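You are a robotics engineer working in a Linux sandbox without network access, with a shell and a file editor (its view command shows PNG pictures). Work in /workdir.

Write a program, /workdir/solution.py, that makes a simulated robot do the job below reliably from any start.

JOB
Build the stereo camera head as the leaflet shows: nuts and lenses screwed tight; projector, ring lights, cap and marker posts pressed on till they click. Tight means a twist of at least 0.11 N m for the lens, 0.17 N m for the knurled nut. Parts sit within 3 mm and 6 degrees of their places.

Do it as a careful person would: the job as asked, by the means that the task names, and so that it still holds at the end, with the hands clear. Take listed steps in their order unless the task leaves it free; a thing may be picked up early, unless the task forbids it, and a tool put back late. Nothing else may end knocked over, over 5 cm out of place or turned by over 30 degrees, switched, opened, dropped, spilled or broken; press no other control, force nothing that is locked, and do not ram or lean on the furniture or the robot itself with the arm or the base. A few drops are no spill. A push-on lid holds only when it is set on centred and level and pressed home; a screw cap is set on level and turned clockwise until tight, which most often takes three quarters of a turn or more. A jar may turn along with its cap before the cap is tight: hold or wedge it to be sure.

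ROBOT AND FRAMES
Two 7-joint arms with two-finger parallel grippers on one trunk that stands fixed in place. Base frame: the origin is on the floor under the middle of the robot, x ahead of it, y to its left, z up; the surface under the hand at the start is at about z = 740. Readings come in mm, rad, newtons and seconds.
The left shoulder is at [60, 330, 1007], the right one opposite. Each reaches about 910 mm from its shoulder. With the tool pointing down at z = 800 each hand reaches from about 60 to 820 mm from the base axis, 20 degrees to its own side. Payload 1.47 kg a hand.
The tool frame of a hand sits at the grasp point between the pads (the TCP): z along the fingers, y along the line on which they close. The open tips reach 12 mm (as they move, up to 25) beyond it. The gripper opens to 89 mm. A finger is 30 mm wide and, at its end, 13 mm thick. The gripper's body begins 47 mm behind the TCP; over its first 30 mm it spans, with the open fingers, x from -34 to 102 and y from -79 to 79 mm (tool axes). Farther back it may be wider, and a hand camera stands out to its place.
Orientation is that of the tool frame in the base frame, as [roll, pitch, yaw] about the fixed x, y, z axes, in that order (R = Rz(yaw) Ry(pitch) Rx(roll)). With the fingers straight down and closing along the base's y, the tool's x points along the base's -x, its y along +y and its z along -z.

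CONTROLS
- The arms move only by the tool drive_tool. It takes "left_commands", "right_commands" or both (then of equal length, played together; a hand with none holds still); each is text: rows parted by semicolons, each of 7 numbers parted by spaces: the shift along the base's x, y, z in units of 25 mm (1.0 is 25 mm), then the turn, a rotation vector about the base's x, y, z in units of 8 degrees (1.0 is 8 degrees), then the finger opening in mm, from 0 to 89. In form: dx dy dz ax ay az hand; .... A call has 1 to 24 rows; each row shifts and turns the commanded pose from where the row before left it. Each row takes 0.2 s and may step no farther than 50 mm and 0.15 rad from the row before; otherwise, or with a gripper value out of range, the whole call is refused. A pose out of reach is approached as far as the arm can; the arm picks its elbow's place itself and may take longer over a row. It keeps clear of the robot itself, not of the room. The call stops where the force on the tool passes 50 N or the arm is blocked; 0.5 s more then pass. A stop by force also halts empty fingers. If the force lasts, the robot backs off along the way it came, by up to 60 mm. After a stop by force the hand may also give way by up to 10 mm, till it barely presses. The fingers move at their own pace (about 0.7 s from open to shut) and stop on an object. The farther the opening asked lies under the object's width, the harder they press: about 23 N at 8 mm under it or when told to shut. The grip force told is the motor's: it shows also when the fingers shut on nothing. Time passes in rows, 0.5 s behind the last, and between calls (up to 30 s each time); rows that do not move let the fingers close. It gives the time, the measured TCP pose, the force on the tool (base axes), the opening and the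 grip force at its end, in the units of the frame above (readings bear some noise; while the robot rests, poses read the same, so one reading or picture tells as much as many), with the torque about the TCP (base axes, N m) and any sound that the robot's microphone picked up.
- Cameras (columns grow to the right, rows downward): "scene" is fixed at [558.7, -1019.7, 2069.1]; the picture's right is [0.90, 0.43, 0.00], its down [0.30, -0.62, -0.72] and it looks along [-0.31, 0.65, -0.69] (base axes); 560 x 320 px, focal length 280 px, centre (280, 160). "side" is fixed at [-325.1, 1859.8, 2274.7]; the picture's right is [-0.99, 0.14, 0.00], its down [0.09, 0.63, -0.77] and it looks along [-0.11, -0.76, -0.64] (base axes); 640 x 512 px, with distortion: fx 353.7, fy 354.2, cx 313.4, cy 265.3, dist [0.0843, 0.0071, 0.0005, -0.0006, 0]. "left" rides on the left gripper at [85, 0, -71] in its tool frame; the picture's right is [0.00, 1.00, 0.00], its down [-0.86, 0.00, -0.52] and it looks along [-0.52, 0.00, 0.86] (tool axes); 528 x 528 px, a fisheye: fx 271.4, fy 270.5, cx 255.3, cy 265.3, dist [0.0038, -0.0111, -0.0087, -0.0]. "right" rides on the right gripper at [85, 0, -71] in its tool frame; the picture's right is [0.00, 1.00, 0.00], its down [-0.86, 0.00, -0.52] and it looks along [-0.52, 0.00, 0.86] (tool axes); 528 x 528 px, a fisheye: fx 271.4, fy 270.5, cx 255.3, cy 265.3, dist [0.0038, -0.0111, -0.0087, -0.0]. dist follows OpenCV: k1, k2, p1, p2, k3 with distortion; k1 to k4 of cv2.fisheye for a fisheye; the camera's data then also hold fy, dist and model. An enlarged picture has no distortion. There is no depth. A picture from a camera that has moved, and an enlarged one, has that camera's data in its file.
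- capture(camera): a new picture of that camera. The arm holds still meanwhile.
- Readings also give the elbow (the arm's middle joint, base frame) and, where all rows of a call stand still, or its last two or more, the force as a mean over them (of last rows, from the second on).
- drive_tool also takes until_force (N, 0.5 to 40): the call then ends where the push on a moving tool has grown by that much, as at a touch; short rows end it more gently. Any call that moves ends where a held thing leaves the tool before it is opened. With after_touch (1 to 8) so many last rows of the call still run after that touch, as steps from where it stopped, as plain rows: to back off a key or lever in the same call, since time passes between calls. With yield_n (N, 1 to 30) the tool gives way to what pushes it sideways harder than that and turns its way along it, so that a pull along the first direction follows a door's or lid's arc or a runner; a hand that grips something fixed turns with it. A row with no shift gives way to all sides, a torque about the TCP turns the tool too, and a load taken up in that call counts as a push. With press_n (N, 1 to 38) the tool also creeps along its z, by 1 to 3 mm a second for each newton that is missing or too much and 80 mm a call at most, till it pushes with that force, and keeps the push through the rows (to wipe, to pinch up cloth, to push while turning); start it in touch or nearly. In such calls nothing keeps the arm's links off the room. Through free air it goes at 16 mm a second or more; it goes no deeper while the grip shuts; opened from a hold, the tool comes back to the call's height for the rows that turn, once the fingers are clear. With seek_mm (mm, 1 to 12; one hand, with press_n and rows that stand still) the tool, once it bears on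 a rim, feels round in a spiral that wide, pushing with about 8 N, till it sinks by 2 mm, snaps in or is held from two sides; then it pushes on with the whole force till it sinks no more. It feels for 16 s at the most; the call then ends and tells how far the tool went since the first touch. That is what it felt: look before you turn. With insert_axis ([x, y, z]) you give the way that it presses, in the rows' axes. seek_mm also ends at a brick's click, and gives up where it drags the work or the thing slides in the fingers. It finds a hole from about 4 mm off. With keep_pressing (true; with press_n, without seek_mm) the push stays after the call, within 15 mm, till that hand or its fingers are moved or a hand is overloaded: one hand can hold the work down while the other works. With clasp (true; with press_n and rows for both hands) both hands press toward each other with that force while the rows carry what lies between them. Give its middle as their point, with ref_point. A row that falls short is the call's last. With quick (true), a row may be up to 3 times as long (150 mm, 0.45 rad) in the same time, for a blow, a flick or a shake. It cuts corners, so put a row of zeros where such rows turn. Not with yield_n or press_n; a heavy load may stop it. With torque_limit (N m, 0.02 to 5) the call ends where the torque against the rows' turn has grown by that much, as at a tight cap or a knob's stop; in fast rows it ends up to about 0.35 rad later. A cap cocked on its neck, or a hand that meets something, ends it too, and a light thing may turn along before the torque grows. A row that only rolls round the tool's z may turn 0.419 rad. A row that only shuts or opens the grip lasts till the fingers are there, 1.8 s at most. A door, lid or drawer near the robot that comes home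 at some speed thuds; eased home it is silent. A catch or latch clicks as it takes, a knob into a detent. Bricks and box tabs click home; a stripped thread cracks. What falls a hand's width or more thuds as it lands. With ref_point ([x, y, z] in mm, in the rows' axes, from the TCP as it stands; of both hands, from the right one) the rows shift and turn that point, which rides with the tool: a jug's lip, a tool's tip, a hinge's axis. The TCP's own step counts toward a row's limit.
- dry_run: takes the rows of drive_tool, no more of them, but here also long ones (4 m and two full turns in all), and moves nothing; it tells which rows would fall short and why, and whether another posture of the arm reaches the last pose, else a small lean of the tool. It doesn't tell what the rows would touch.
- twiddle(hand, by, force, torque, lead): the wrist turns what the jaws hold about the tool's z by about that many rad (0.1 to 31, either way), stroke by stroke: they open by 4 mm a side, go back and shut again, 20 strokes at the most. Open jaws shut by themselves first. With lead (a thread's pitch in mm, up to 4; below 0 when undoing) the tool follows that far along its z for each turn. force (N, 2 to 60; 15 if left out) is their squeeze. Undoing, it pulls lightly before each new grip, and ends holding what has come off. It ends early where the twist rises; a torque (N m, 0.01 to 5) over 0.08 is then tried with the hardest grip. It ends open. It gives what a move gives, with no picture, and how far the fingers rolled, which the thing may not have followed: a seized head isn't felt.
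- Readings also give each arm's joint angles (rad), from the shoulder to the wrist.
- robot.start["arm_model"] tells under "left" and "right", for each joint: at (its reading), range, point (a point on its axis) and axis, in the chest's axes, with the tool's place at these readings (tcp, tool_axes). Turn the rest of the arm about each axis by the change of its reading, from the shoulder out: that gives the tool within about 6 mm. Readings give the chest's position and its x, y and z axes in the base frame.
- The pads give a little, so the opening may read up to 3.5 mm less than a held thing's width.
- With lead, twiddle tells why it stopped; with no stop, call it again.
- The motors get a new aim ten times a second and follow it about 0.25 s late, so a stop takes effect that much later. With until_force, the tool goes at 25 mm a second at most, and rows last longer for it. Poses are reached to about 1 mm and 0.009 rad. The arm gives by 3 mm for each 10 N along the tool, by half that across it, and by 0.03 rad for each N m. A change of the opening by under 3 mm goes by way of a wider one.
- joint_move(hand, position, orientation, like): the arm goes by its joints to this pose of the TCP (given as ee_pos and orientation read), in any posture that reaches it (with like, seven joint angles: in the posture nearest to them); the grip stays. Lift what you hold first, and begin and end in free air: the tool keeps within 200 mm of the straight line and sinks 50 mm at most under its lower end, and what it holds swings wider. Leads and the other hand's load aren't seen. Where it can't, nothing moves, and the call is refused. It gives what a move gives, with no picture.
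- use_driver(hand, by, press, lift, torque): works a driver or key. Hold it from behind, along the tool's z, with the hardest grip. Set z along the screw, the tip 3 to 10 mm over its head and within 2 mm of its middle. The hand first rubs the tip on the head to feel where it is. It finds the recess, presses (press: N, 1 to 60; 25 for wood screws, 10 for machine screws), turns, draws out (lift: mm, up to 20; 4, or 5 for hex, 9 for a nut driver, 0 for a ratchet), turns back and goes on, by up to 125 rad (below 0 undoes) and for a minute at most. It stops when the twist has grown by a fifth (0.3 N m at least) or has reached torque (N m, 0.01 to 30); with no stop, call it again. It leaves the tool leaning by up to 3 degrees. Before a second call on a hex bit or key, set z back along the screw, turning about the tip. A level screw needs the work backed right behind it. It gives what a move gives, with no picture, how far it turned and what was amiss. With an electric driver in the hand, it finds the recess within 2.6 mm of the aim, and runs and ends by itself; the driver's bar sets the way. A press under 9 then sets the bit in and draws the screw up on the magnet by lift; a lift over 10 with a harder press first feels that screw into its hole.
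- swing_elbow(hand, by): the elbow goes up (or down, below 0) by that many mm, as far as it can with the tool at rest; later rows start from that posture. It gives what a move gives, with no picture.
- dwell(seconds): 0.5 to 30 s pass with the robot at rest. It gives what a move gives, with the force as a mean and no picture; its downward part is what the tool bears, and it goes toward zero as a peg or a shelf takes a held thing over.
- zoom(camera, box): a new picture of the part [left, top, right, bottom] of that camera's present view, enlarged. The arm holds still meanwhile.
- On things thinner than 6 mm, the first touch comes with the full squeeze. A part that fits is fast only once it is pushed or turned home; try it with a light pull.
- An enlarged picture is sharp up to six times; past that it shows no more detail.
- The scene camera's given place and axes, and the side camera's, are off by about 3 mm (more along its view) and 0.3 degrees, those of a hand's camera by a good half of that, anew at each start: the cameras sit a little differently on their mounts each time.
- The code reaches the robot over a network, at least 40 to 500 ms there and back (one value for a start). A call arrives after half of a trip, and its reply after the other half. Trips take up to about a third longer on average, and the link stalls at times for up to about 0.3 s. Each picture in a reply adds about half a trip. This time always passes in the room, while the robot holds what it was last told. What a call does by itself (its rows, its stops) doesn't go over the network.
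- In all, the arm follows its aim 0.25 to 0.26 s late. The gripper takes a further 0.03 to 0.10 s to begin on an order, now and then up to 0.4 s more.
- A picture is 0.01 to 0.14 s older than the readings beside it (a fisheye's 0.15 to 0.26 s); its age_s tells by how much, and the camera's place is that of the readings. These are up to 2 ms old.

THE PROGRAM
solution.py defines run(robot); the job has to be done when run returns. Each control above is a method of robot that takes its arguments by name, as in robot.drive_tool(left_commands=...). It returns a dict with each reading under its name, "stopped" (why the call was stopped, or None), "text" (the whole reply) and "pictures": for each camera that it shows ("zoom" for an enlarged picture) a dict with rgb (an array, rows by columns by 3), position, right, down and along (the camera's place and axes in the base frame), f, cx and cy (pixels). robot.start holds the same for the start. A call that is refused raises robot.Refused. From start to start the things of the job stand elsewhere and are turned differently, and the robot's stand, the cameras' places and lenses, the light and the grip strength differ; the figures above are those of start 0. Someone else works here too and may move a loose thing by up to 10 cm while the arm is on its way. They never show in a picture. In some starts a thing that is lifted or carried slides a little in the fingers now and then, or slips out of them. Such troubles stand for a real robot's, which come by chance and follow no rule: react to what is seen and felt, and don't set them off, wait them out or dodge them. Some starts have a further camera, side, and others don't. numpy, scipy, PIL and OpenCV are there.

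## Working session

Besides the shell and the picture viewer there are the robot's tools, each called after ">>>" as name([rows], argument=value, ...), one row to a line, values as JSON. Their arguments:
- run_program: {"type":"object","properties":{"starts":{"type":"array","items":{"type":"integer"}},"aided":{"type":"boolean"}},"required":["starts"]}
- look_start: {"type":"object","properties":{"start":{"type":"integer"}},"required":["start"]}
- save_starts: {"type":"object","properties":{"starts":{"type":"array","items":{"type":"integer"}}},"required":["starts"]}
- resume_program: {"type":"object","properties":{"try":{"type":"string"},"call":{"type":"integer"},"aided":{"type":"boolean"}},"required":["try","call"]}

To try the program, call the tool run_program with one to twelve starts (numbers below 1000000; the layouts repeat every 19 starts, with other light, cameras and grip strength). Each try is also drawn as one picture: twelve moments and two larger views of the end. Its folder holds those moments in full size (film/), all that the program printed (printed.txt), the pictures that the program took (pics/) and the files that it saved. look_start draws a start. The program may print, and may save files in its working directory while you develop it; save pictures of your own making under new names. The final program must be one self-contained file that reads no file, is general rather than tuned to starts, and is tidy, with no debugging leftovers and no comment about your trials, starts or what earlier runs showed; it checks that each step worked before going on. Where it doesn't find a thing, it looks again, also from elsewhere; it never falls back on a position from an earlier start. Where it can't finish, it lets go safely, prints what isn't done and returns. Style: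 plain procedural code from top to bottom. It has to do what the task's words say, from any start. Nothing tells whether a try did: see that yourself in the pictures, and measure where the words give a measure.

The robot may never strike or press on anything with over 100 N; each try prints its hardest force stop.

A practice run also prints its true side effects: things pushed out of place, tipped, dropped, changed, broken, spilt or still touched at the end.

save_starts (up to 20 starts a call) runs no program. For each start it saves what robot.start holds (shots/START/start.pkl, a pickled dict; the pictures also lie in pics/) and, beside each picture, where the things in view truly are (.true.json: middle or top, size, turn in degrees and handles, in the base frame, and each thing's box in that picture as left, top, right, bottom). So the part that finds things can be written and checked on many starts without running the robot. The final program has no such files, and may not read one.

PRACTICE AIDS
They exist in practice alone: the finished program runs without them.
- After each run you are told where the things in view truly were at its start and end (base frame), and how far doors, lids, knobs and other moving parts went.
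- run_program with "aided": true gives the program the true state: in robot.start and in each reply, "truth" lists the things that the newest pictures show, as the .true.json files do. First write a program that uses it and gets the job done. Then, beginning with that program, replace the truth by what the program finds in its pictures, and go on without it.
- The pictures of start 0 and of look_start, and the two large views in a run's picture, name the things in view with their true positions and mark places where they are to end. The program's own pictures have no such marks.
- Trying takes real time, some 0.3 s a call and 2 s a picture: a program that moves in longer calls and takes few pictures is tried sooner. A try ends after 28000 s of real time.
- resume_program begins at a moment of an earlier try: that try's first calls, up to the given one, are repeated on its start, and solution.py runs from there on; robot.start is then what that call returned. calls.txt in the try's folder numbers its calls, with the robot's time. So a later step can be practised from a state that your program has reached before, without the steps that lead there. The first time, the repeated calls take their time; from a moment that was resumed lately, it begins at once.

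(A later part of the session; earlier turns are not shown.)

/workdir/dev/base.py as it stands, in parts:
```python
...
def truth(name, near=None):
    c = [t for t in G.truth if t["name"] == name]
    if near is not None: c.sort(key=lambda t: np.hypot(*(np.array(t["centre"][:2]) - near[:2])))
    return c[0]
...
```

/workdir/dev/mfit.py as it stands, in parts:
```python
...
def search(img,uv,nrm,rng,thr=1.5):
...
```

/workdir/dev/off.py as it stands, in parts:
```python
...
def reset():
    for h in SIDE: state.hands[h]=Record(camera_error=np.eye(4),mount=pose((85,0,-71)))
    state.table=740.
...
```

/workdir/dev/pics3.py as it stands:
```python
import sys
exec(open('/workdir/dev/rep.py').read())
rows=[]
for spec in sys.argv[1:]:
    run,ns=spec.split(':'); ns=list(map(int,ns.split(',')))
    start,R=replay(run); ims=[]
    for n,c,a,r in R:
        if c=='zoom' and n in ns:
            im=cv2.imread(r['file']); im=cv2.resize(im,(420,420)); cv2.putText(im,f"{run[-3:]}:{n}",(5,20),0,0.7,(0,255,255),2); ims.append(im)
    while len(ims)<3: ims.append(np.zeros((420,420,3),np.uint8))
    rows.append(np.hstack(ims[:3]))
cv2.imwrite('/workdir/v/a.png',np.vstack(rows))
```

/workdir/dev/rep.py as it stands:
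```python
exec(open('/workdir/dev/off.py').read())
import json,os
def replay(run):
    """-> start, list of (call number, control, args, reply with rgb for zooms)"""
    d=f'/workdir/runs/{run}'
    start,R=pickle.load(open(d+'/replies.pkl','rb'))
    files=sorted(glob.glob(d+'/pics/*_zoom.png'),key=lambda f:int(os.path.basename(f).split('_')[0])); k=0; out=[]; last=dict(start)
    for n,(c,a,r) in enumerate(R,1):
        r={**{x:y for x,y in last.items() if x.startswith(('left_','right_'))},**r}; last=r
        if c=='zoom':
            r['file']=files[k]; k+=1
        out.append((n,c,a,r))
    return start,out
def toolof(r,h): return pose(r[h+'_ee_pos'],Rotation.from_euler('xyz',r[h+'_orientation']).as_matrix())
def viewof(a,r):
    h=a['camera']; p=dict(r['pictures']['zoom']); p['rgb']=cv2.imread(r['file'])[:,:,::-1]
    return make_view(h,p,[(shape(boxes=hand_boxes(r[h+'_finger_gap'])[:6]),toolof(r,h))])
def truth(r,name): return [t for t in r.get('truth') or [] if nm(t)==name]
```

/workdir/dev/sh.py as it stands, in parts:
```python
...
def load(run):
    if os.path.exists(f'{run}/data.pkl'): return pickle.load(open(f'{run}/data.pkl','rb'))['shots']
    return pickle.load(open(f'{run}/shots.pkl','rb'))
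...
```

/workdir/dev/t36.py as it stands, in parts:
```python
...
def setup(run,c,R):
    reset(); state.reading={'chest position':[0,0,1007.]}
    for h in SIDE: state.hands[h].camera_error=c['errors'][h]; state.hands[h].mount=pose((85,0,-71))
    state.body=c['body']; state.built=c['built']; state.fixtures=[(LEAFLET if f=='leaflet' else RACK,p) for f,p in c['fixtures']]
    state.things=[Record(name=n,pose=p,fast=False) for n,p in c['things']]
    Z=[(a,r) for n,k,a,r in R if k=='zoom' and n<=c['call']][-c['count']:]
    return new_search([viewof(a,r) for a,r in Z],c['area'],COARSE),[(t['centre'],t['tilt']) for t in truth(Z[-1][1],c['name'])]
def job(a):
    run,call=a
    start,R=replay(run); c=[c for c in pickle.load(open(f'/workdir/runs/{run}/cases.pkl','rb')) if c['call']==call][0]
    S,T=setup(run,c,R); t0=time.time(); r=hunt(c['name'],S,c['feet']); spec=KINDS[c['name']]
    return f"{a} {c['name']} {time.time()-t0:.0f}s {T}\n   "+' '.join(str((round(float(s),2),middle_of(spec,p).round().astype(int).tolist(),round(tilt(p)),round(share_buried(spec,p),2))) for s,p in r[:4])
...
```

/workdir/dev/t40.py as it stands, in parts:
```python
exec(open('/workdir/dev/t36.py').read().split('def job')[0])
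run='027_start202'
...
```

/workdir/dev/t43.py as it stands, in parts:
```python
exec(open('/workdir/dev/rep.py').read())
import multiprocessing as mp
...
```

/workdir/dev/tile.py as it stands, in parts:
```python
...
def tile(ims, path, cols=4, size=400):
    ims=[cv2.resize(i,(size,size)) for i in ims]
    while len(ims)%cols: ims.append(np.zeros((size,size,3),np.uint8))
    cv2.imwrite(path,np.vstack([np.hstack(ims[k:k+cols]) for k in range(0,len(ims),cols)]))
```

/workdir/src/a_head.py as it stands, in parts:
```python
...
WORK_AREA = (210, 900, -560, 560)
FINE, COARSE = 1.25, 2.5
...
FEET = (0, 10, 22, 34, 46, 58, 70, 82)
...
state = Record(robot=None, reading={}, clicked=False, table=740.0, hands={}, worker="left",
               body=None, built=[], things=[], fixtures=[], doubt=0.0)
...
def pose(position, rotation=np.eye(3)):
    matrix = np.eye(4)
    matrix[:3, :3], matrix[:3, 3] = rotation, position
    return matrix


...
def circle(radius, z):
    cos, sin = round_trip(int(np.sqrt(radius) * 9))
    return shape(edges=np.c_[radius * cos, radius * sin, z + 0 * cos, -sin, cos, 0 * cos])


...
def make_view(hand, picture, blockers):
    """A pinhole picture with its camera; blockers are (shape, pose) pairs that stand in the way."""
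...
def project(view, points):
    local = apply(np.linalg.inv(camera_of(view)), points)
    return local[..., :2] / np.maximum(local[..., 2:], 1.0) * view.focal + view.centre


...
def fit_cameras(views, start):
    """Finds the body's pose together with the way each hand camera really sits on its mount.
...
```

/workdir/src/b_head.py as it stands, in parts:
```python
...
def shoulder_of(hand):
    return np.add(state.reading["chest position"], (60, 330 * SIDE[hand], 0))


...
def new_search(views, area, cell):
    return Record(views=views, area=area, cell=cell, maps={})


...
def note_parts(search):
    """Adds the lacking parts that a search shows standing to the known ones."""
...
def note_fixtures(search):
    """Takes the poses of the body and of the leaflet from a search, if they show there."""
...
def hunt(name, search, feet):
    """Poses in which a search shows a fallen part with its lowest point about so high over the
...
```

```bash
cd /workdir; export OMP_NUM_THREADS=1 OPENBLAS_NUM_THREADS=1; cat runs/028_start237/calls.txt | tr '\n' ';'; echo; head -36 runs/027_start199/calls.txt | tr '\n' ';'; ls -la runs/028_start237 runs/028_start237/pics | tail -22; free -m; dmesg 2>/dev/null | tail -5; python3 - <<'E'
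import pickle,numpy as np
s,R=pickle.load(open('runs/028_start245/replies.pkl','rb'))
for i in range(345,354):
    c,a,r=R[i]
    print(i+1,c,{k:(v if 'commands' not in k else (len(v.split(';')),v[:60])) for k,v in a.items()},r.get('clock'),r.get('right_ee_pos'),r.get('right_finger_gap'),r.get('right_finger_force'),r.get('heard'),r.get('stopped'))
    print('    ',[(t['name'],t['centre'],t['tilt']) for t in r.get('truth') or [] if 'cap' in t['name']])
E
grep zoom runs/028_start210/calls.txt | awk '$1>275 && $1<312' | tr '\n' ' '; python3 dev/pics3.py 028_start210:282,284,286 028_start210:303,305,307 028_start210:309,386,416
```

```text
1 2.8 s drive_tool;2 4.5 s joint_move;3 7.3 s drive_tool;4 9.7 s drive_tool;5 12.1 s drive_tool;6 12.2 s zoom;7 12.3 s zoom;8 12.4 s zoom;9 12.6 s zoom;10 15.1 s drive_tool;11 17.5 s drive_tool;12 17.5 s zoom;13 17.7 s zoom;14 17.9 s zoom;15 18.0 s zoom;16 43.3 s drive_tool;17 45.5 s drive_tool;18 45.6 s zoom;19 49.5 s drive_tool;20 49.6 s zoom;21 53.5 s drive_tool;22 53.6 s zoom;23 59.1 s drive_tool;24 60.2 s drive_tool;25 62.1 s joint_move;26 65.5 s drive_tool;27 65.6 s zoom;28 69.5 s drive_tool;29 69.5 s zoom;30 73.4 s drive_tool;31 81.0 s zoom;
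1 3.0 s drive_tool;2 5.0 s joint_move;3 8.2 s drive_tool;4 10.9 s drive_tool;5 13.7 s drive_tool;6 14.1 s zoom;7 14.8 s zoom;8 15.5 s zoom;9 16.2 s zoom;10 19.2 s drive_tool;11 21.9 s drive_tool;12 22.4 s zoom;13 23.1 s zoom;14 23.7 s zoom;15 24.4 s zoom;16 48.4 s drive_tool;17 51.0 s drive_tool;18 51.4 s zoom;19 55.8 s drive_tool;20 56.2 s zoom;21 60.7 s drive_tool;22 61.1 s zoom;23 67.1 s drive_tool;24 68.7 s drive_tool;25 70.8 s joint_move;26 74.3 s drive_tool;27 74.8 s zoom;28 79.1 s drive_tool;29 79.5 s zoom;30 84.0 s drive_tool;31 84.4 s zoom;32 107.2 s drive_tool;33 108.7 s drive_tool;34 111.2 s joint_move;35 115.2 s drive_tool;36 115.6 s zoom;-rw-r--r-- 1 agent agent    198 Jan  1  1970 011_zoom.json
-rw-r--r-- 1 agent agent 309164 Jan  1  1970 011_zoom.png
-rw-r--r-- 1 agent agent    196 Jan  1  1970 014_zoom.json
-rw-r--r-- 1 agent agent 344013 Jan  1  1970 014_zoom.png
-rw-r--r-- 1 agent agent    195 Jan  1  1970 016_zoom.json
-rw-r--r-- 1 agent agent 314789 Jan  1  1970 016_zoom.png
-rw-r--r-- 1 agent agent    195 Jan  1  1970 017_zoom.json
-rw-r--r-- 1 agent agent 320690 Jan  1  1970 017_zoom.png
-rw-r--r-- 1 agent agent    193 Jan  1  1970 018_zoom.json
-rw-r--r-- 1 agent agent 309041 Jan  1  1970 018_zoom.png
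-rw-r--r-- 1 agent agent    194 Jan  1  1970 022_zoom.json
-rw-r--r-- 1 agent agent 357010 Jan  1  1970 022_zoom.png
-rw-r--r-- 1 agent agent    196 Jan  1  1970 025_zoom.json
-rw-r--r-- 1 agent agent 337617 Jan  1  1970 025_zoom.png
-rw-r--r-- 1 agent agent    192 Jan  1  1970 027_zoom.json
-rw-r--r-- 1 agent agent 330616 Jan  1  1970 027_zoom.png
-rw-r--r-- 1 agent agent    194 Jan  1  1970 034_zoom.json
-rw-r--r-- 1 agent agent 329651 Jan  1  1970 034_zoom.png
-rw-r--r-- 1 agent agent    198 Jan  1  1970 036_zoom.json
-rw-r--r-- 1 agent agent 328963 Jan  1  1970 036_zoom.png
-rw-r--r-- 1 agent agent    197 Jan  1  1970 039_zoom.json
-rw-r--r-- 1 agent agent 312116 Jan  1  1970 039_zoom.png
               total        used        free      shared  buff/cache   available
Mem:            3987         362        3670          13         155        3624
Swap:              0           0           0
346 drive_tool {'right_commands': (3, '0.0039 0.0018 -0.1416 -0.0009 0.0008 0.0007 45.0000;0.0039 0'), 'until_force': 5} 975.3 [477.2, -228.0, 770.2] 44.6 0.0 None None
     [('diffuser cap', [478.0, -226.0, 746.0], 0)]
347 drive_tool {'right_commands': (2, '-0.0003 0.0055 -0.0591 0.0001 0.0037 0.0011 45.0000;-0.0003 '), 'until_force': 5} 977.1 [477.3, -227.9, 766.7] 44.6 0.1 None None
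     [('diffuser cap', [478.0, -226.0, 746.0], 0)]
348 drive_tool {'right_commands': (1, '0.0000 0.0000 0.0000 0.0000 0.0000 0.0000 19.0000')} 978.8 [477.4, -227.9, 766.9] 28.8 18.6 None None
     [('diffuser cap', [478.0, -227.0, 747.0], 0)]
349 drive_tool {'right_commands': (5, '0.0000 0.0000 0.7646 0.0000 0.0000 0.0000 19.0000;0.0000 0.0')} 981.2 [476.3, -226.5, 863.1] 28.8 14.4 None None
     [('diffuser cap', [477.0, -225.0, 837.0], 0)]
350 drive_tool {'right_commands': (10, '0.5288 1.1638 -0.0040 0.0002 0.0055 0.4066 19.0000;0.5195 1.')} 982.7 [476.4, -225.5, 863.1] 19.9 2.7 None stopped in row 1 (right hand): the held thing left the tool; the commanded pose is now the measured one
     [('diffuser cap', [477.0, -224.0, 898.0], 9)]
351 dwell {'seconds': 2} 986.0 [476.6, -226.3, 863.0] 19.9 2.2 None None
     [('diffuser cap', [477.0, -225.0, 898.0], 9)]
352 drive_tool {'right_commands': (4, '-0.0009 0.0005 0.3000 0.0000 0.0000 0.0000 19.0000;-0.0009 0')} 988.2 [475.7, -226.4, 892.2] 19.9 2.8 None None
     [('diffuser cap', [476.0, -225.0, 928.0], 9)]
353 drive_tool {'left_commands': (9, '-0.3234 -0.7234 0.6014 0.0006 0.0001 -0.8598 89.0000;-0.3234')} 991.4 [475.8, -226.2, 892.6] 19.9 2.4 None None
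     [('diffuser cap', [477.0, -224.0, 928.0], 9)]
354 drive_tool {'right_commands': (15, '-0.4600 0.0598 0.6496 -0.0003 0.0022 0.9379 89.0000;-0.4600 ')} 995.8 [315.2, -204.5, 1119.4] 88.8 0.0 thud, thud None
     [('diffuser cap', [178.0, -135.0, 53.0], 180)]
277 742.0 s zoom 279 747.2 s zoom 282 762.2 s zoom 284 767.2 s zoom 286 772.5 s zoom 289 785.8 s zoom 291 791.1 s zoom 293 796.3 s zoom 296 808.8 s zoom 298 814.0 s zoom 300 819.2 s zoom 303 843.8 s zoom 305 848.9 s zoom 307 854.0 s zoom 309 868.2 s zoom 
```

View /workdir/v/a.png

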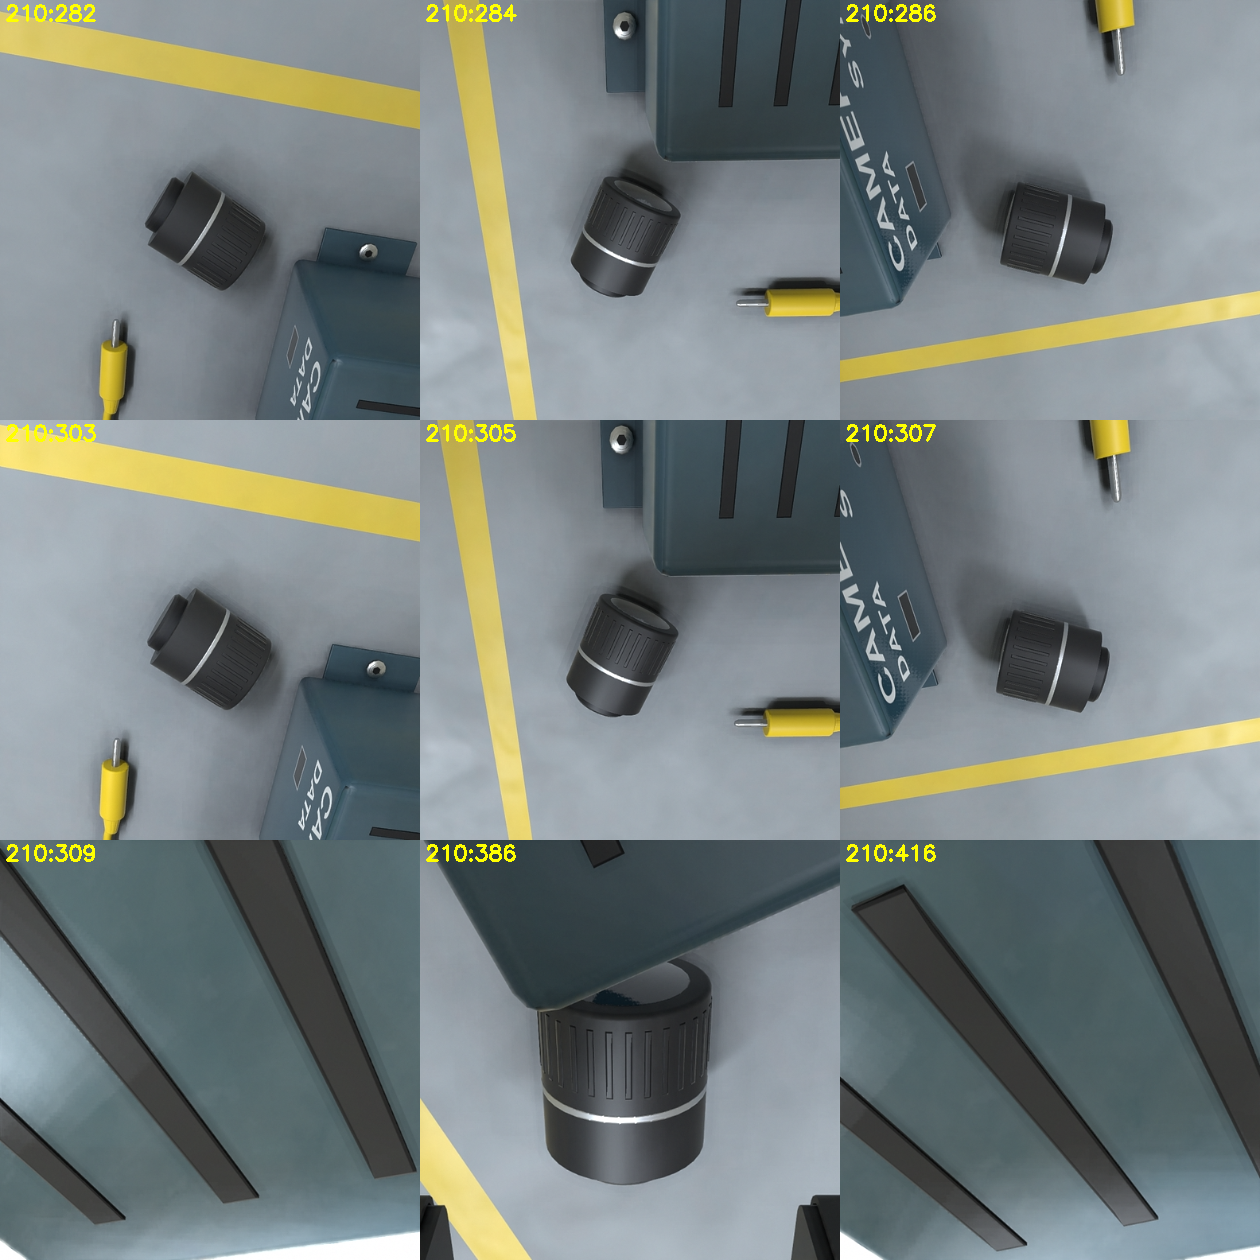

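```bash
cd /workdir; export OMP_NUM_THREADS=1 OPENBLAS_NUM_THREADS=1; cat runs/028_start237/pics/039_zoom.json; echo; cat > dev/t44.py <<'E'
exec(open('/workdir/dev/rep.py').read())
import resource
reset(); state.reading={'chest position':[0,0,1007.]}; state.body,state.built,state.things,state.fixtures=None,[],[],[]
F=sorted(glob.glob('/workdir/runs/028_start237/pics/*_zoom.json')); H=['left','left','right','right']*2+['left']*3+['right']*3
V=[]
mount=pose((85,0,-71),np.array([[0,1,0],[-0.857,0,-0.515],[-0.515,0,0.857]]).T)
for f,h in zip(F,H):
    p=json.load(open(f)); p['rgb']=cv2.imread(f.replace('.json','.png'))[:,:,::-1]; V.append(make_view(h,p,[]))
def mem(t): print(t,round(time.process_time()),resource.getrusage(resource.RUSAGE_SELF).ru_maxrss//1024,'MB',flush=True)
S=new_search(V[:8],WORK_AREA,FINE); mem('start'); note_fixtures(S); mem('fix'); note_parts(S); mem('parts'); print(len(S.maps),len(state.things))
b=fit_cameras(V[8:],state.body); mem('cal'); print(b[:3,3]); S.maps={}; state.things=[]; note_parts(S); mem('parts')
hunt('nut',new_search(S.views,WORK_AREA,COARSE),FEET[:1]); mem('hunt')
E
python3 dev/t44.py; grep -h " load " runs/02[78]_start*/log.txt | wc -l; for d in runs/02[78]_start*; do awk -v d=${d:5} '/==/{k=$4" "$5} / load /{print d,k,$0}' $d/log.txt; done | python3 -c "
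import sys,re
for l in sys.stdin:
    m=re.search(r'slid \[(.*?)\] \[(.*?)\]',l); s=[float(x) for x in m[1].split()]
    if abs(s[2])>2.2: print(re.sub(' +',' ',l.strip())[:150])
"
```

```text
{"position": [547.8, -18.0, 978.9], "right": [-0.9946, -0.1031, 0.002], "down": [-0.0872, 0.8507, 0.5183], "along": [-0.0552, 0.5154, -0.8553], "f": 249.9, "cx": 266.0, "cy": 403.1, "age_s": 0.209}
start 1 135 MB
fix 8 218 MB
parts 24 466 MB
20 14
cal 24 466 MB
[544.79  40.32 740.  ]
parts 40 466 MB
hunt 45 466 MB
299
027_start195 projector (0, 76 192 load 0.59 slid [-0.6 -1.8 -3.9] [-1.4 -0.1 0.1] true-est [ 0.2 -0.2 0.1] yaw -90.0 tilt 0
027_start205 projector (0, 44 104 load 0.66 slid [-0.1 0.6 -4.3] [ 1.5 -0.1 -0. ] true-est [-0.3 1.1 0.4] yaw 90.0 tilt 0
027_start206 camera module 67 140 load 0.73 slid [-0.2 -0. -5.3] [0.1 0. 0.2] true-est [-0.3 1. 0.3] yaw -180.0 tilt 0
027_start207 marker post 435 793 load 0.59 slid [-4.9 -1.6 3.6] [-1.4 4.1 0. ] true-est [0.8 0.5 0.4] yaw 89.0 tilt 5
028_start215 projector (0, 150 470 load 0.67 slid [ 0.3 0.2 -5.8] [-0.6 -0.6 -0.8] true-est [ 0.6 -0.1 1.4] yaw 90.0 tilt 1
028_start245 face plate 119 313 load 0.64 slid [ 0.8 -0.3 -3.1] [-2. 0.1 -0.8] true-est [-0.8 -1.9 0.2] yaw -90.0 tilt 3
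```

```bash
cd /workdir; export OMP_NUM_THREADS=1 OPENBLAS_NUM_THREADS=1; cat > dev/t45.py <<'E'
exec(open('/workdir/dev/t36.py').read().split('def job')[0])
run='028_start210'
start,R=replay(run); C=pickle.load(open(f'/workdir/runs/{run}/cases.pkl','rb'))
print([(c['call'],c['count']) for c in C])
c=[c for c in C if c['call']==407][0]; S,T=setup(run,c,R)
ims=[]
for v in S.views:
    im=cv2.resize(np.clip(v.image[:,:,::-1],0,255).astype(np.uint8),None,fx=1.3,fy=1.3)
    for x in range(450,851,50):
        for y in range(-700,-349,50):
            u=project(v,(x,y,740))*1.3
            if 0<u[0]<690 and 0<u[1]<690: cv2.circle(im,tuple(u.astype(int)),2,(0,0,255),-1); 
            if x%100==0 and y%100==0 and 0<u[0]<690 and 0<u[1]<690: cv2.putText(im,f'{x},{y}',tuple(u.astype(int)),0,0.4,(0,0,255))
    ims.append(im)
Z=[(a,r) for n,k,a,r in R if k=='zoom'][:8]
for a,r in Z[6:]: ims.append(cv2.imread(r['file']))
tile(ims,'/workdir/v/a.png',3,660)
E
python3 dev/t45.py
```

```text
[(79, 3), (279, 3), (286, 3), (293, 3), (300, 3), (300, 8), (307, 3), (330, 3), (337, 3), (337, 8), (344, 3), (370, 3), (377, 3), (384, 3), (407, 3), (414, 3), (440, 3), (447, 3), (454, 3), (461, 3), (461, 8), (468, 3), (491, 3), (498, 3), (524, 3), (531, 3), (557, 3), (564, 3), (571, 3), (594, 3), (601, 3)]
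```

View /workdir/v/a.png

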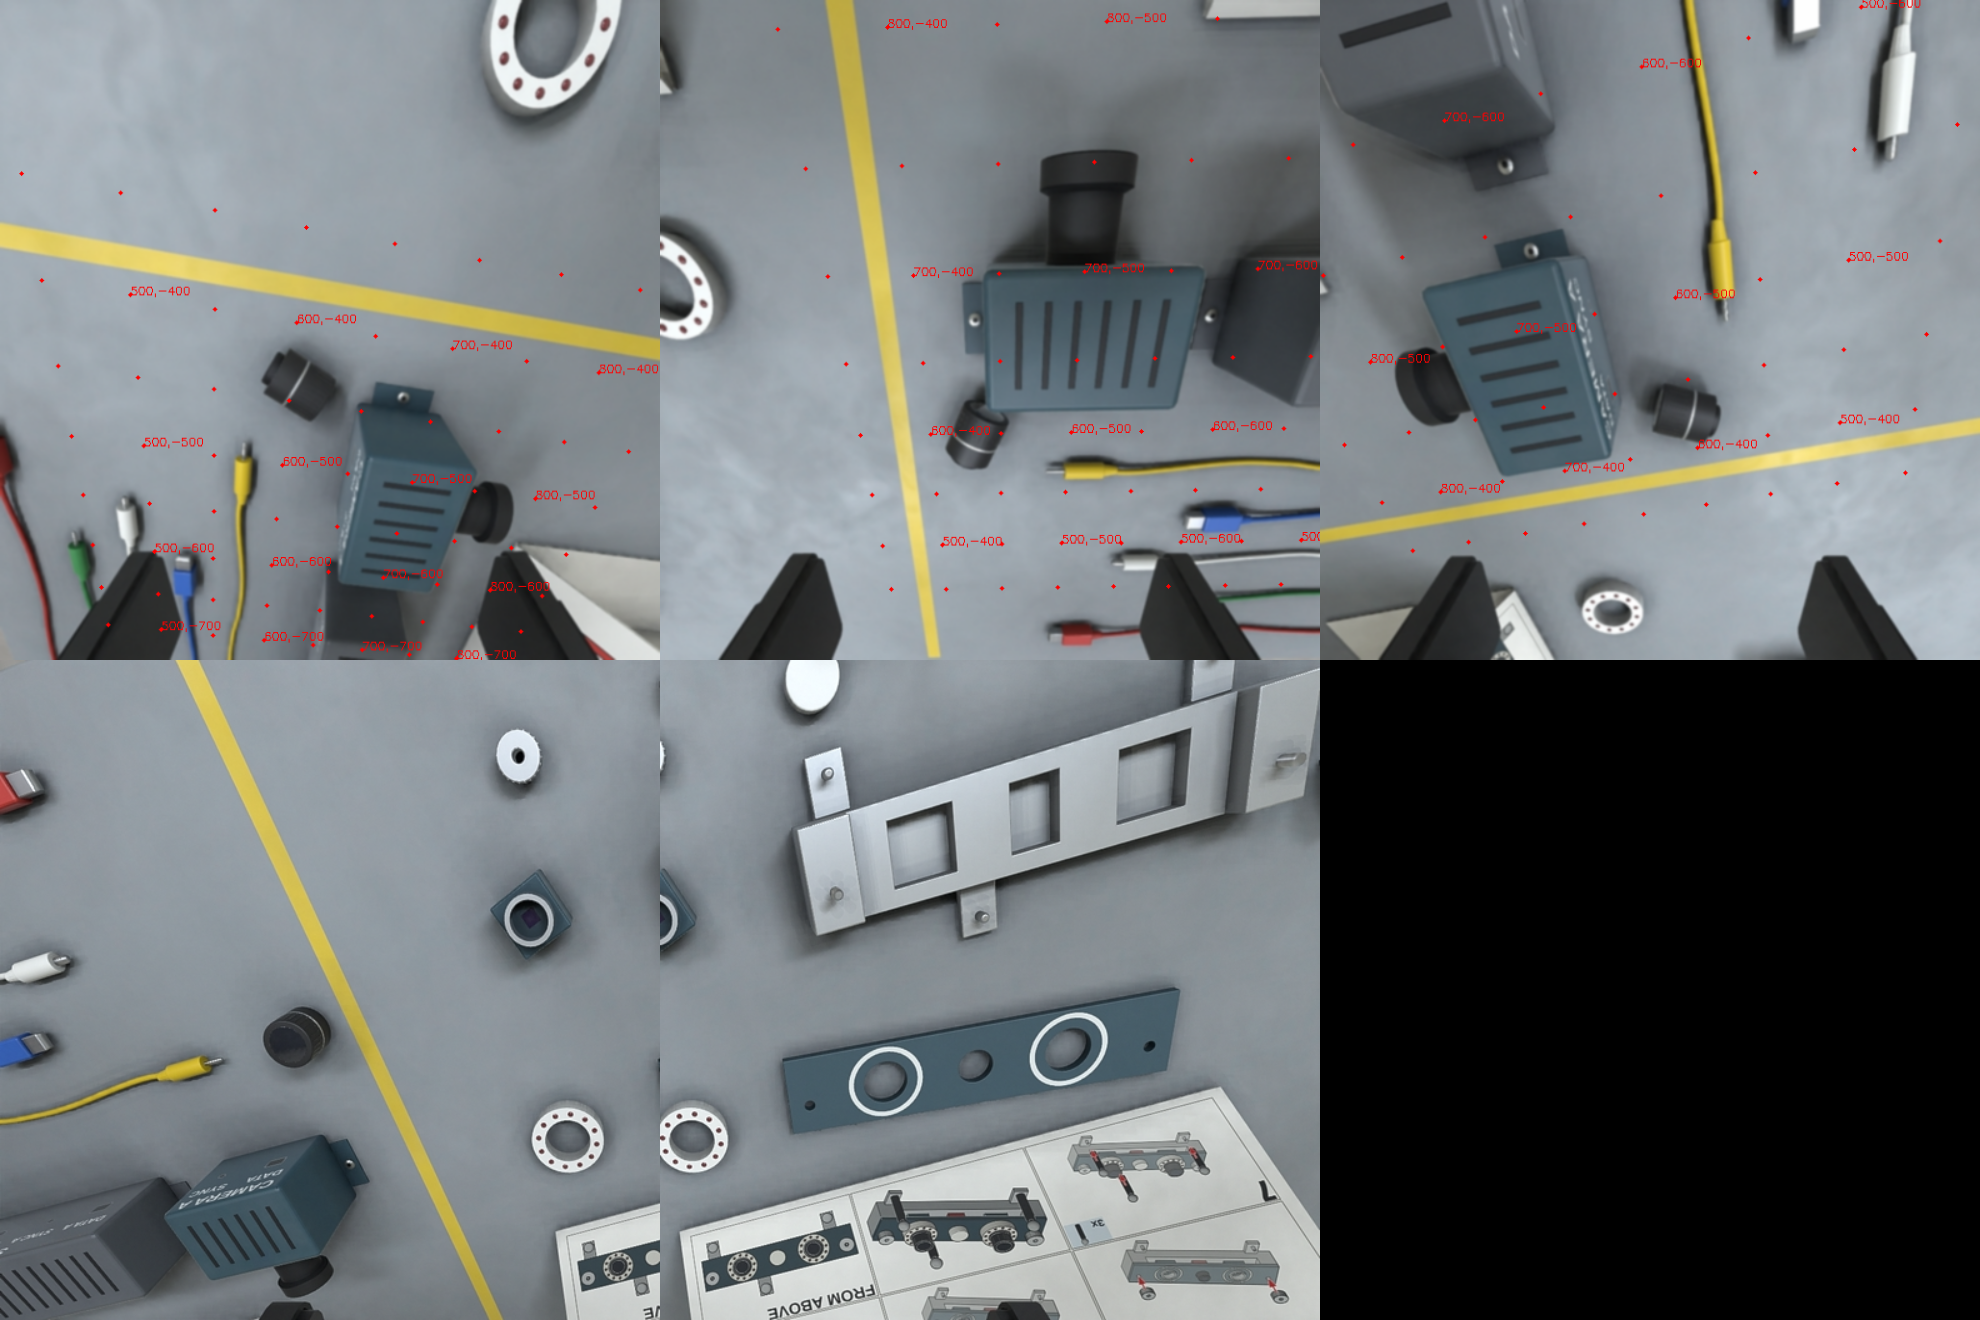

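```bash
cd /workdir; export OMP_NUM_THREADS=1 OPENBLAS_NUM_THREADS=1; cat > dev/t46.py <<'E'
exec(open('/workdir/dev/t36.py').read().split('def job')[0])
from scipy.optimize import least_squares
run='028_start210'
start,R=replay(run); C=pickle.load(open(f'/workdir/runs/{run}/cases.pkl','rb'))
c=[c for c in C if c['call']==407][0]; S,T=setup(run,c,R)
P={'hi near':[(476,470),(985,266),(1500,475)],'lo near':[(366,457),(985,408),(1617,455)],'hi far':[(433,590),(1205,266),(1424,290)],'lo far':[(338,585),(1177,406),(1557,258)],'hood':[(495,512),(1088,165),(1420,385)],'foot':[(403,397),(975,320),None]}
for k,U in P.items():
    r=least_squares(lambda p:np.concatenate([project(v,p)-(np.array(u)-(660*i,0))/1.25 for i,(v,u) in enumerate(zip(S.views,U)) if u]),(650,-500,800)); print(k,r.x,np.abs(r.fun).max())
ims=[]
for d in sorted(glob.glob('/workdir/runs/02[78]_*')):
    if not os.path.exists(d+'/replies.pkl'): continue
    start,R=replay(os.path.basename(d)); reset()
    Z=[(a,r) for n,k,a,r in R if k=='zoom'][:8]; b=np.array(truth(start,'body')[0]['centre']) if truth(start,'body') else np.array([t for a,r in Z for t in truth(r,'body')][0]['centre'])
    v=viewof(*Z[6]); im=np.clip(v.image[:,:,::-1],0,255).astype(np.uint8).copy()
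    for x,y in product((82,142),(-435,-525)):
        cv2.circle(im,tuple(project(v,(b[0]+x,b[1]+y,815)).astype(int)),4,(0,0,255),-1)
    cv2.putText(im,f'{d[-3:]} {b[:2]}',(5,30),0,0.9,(0,255,255),2); ims.append(im)
tile(ims,'/workdir/v/a.png',6,320)
E
python3 dev/t46.py
```

```text
hi near [ 706.06 -443.42  821.31] 2.2670765586165658
lo near [ 645.8  -442.84  821.79] 3.5136892523895824
hi far [ 705.06 -530.82  821.6 ] 2.2971103454780177
lo far [ 646.77 -531.49  824.27] 1.8240508023910138
hood [ 742.74 -487.79  790.15] 2.9460057280414844
foot [ 675.63 -434.97  743.26] 0.21322235664848677
```

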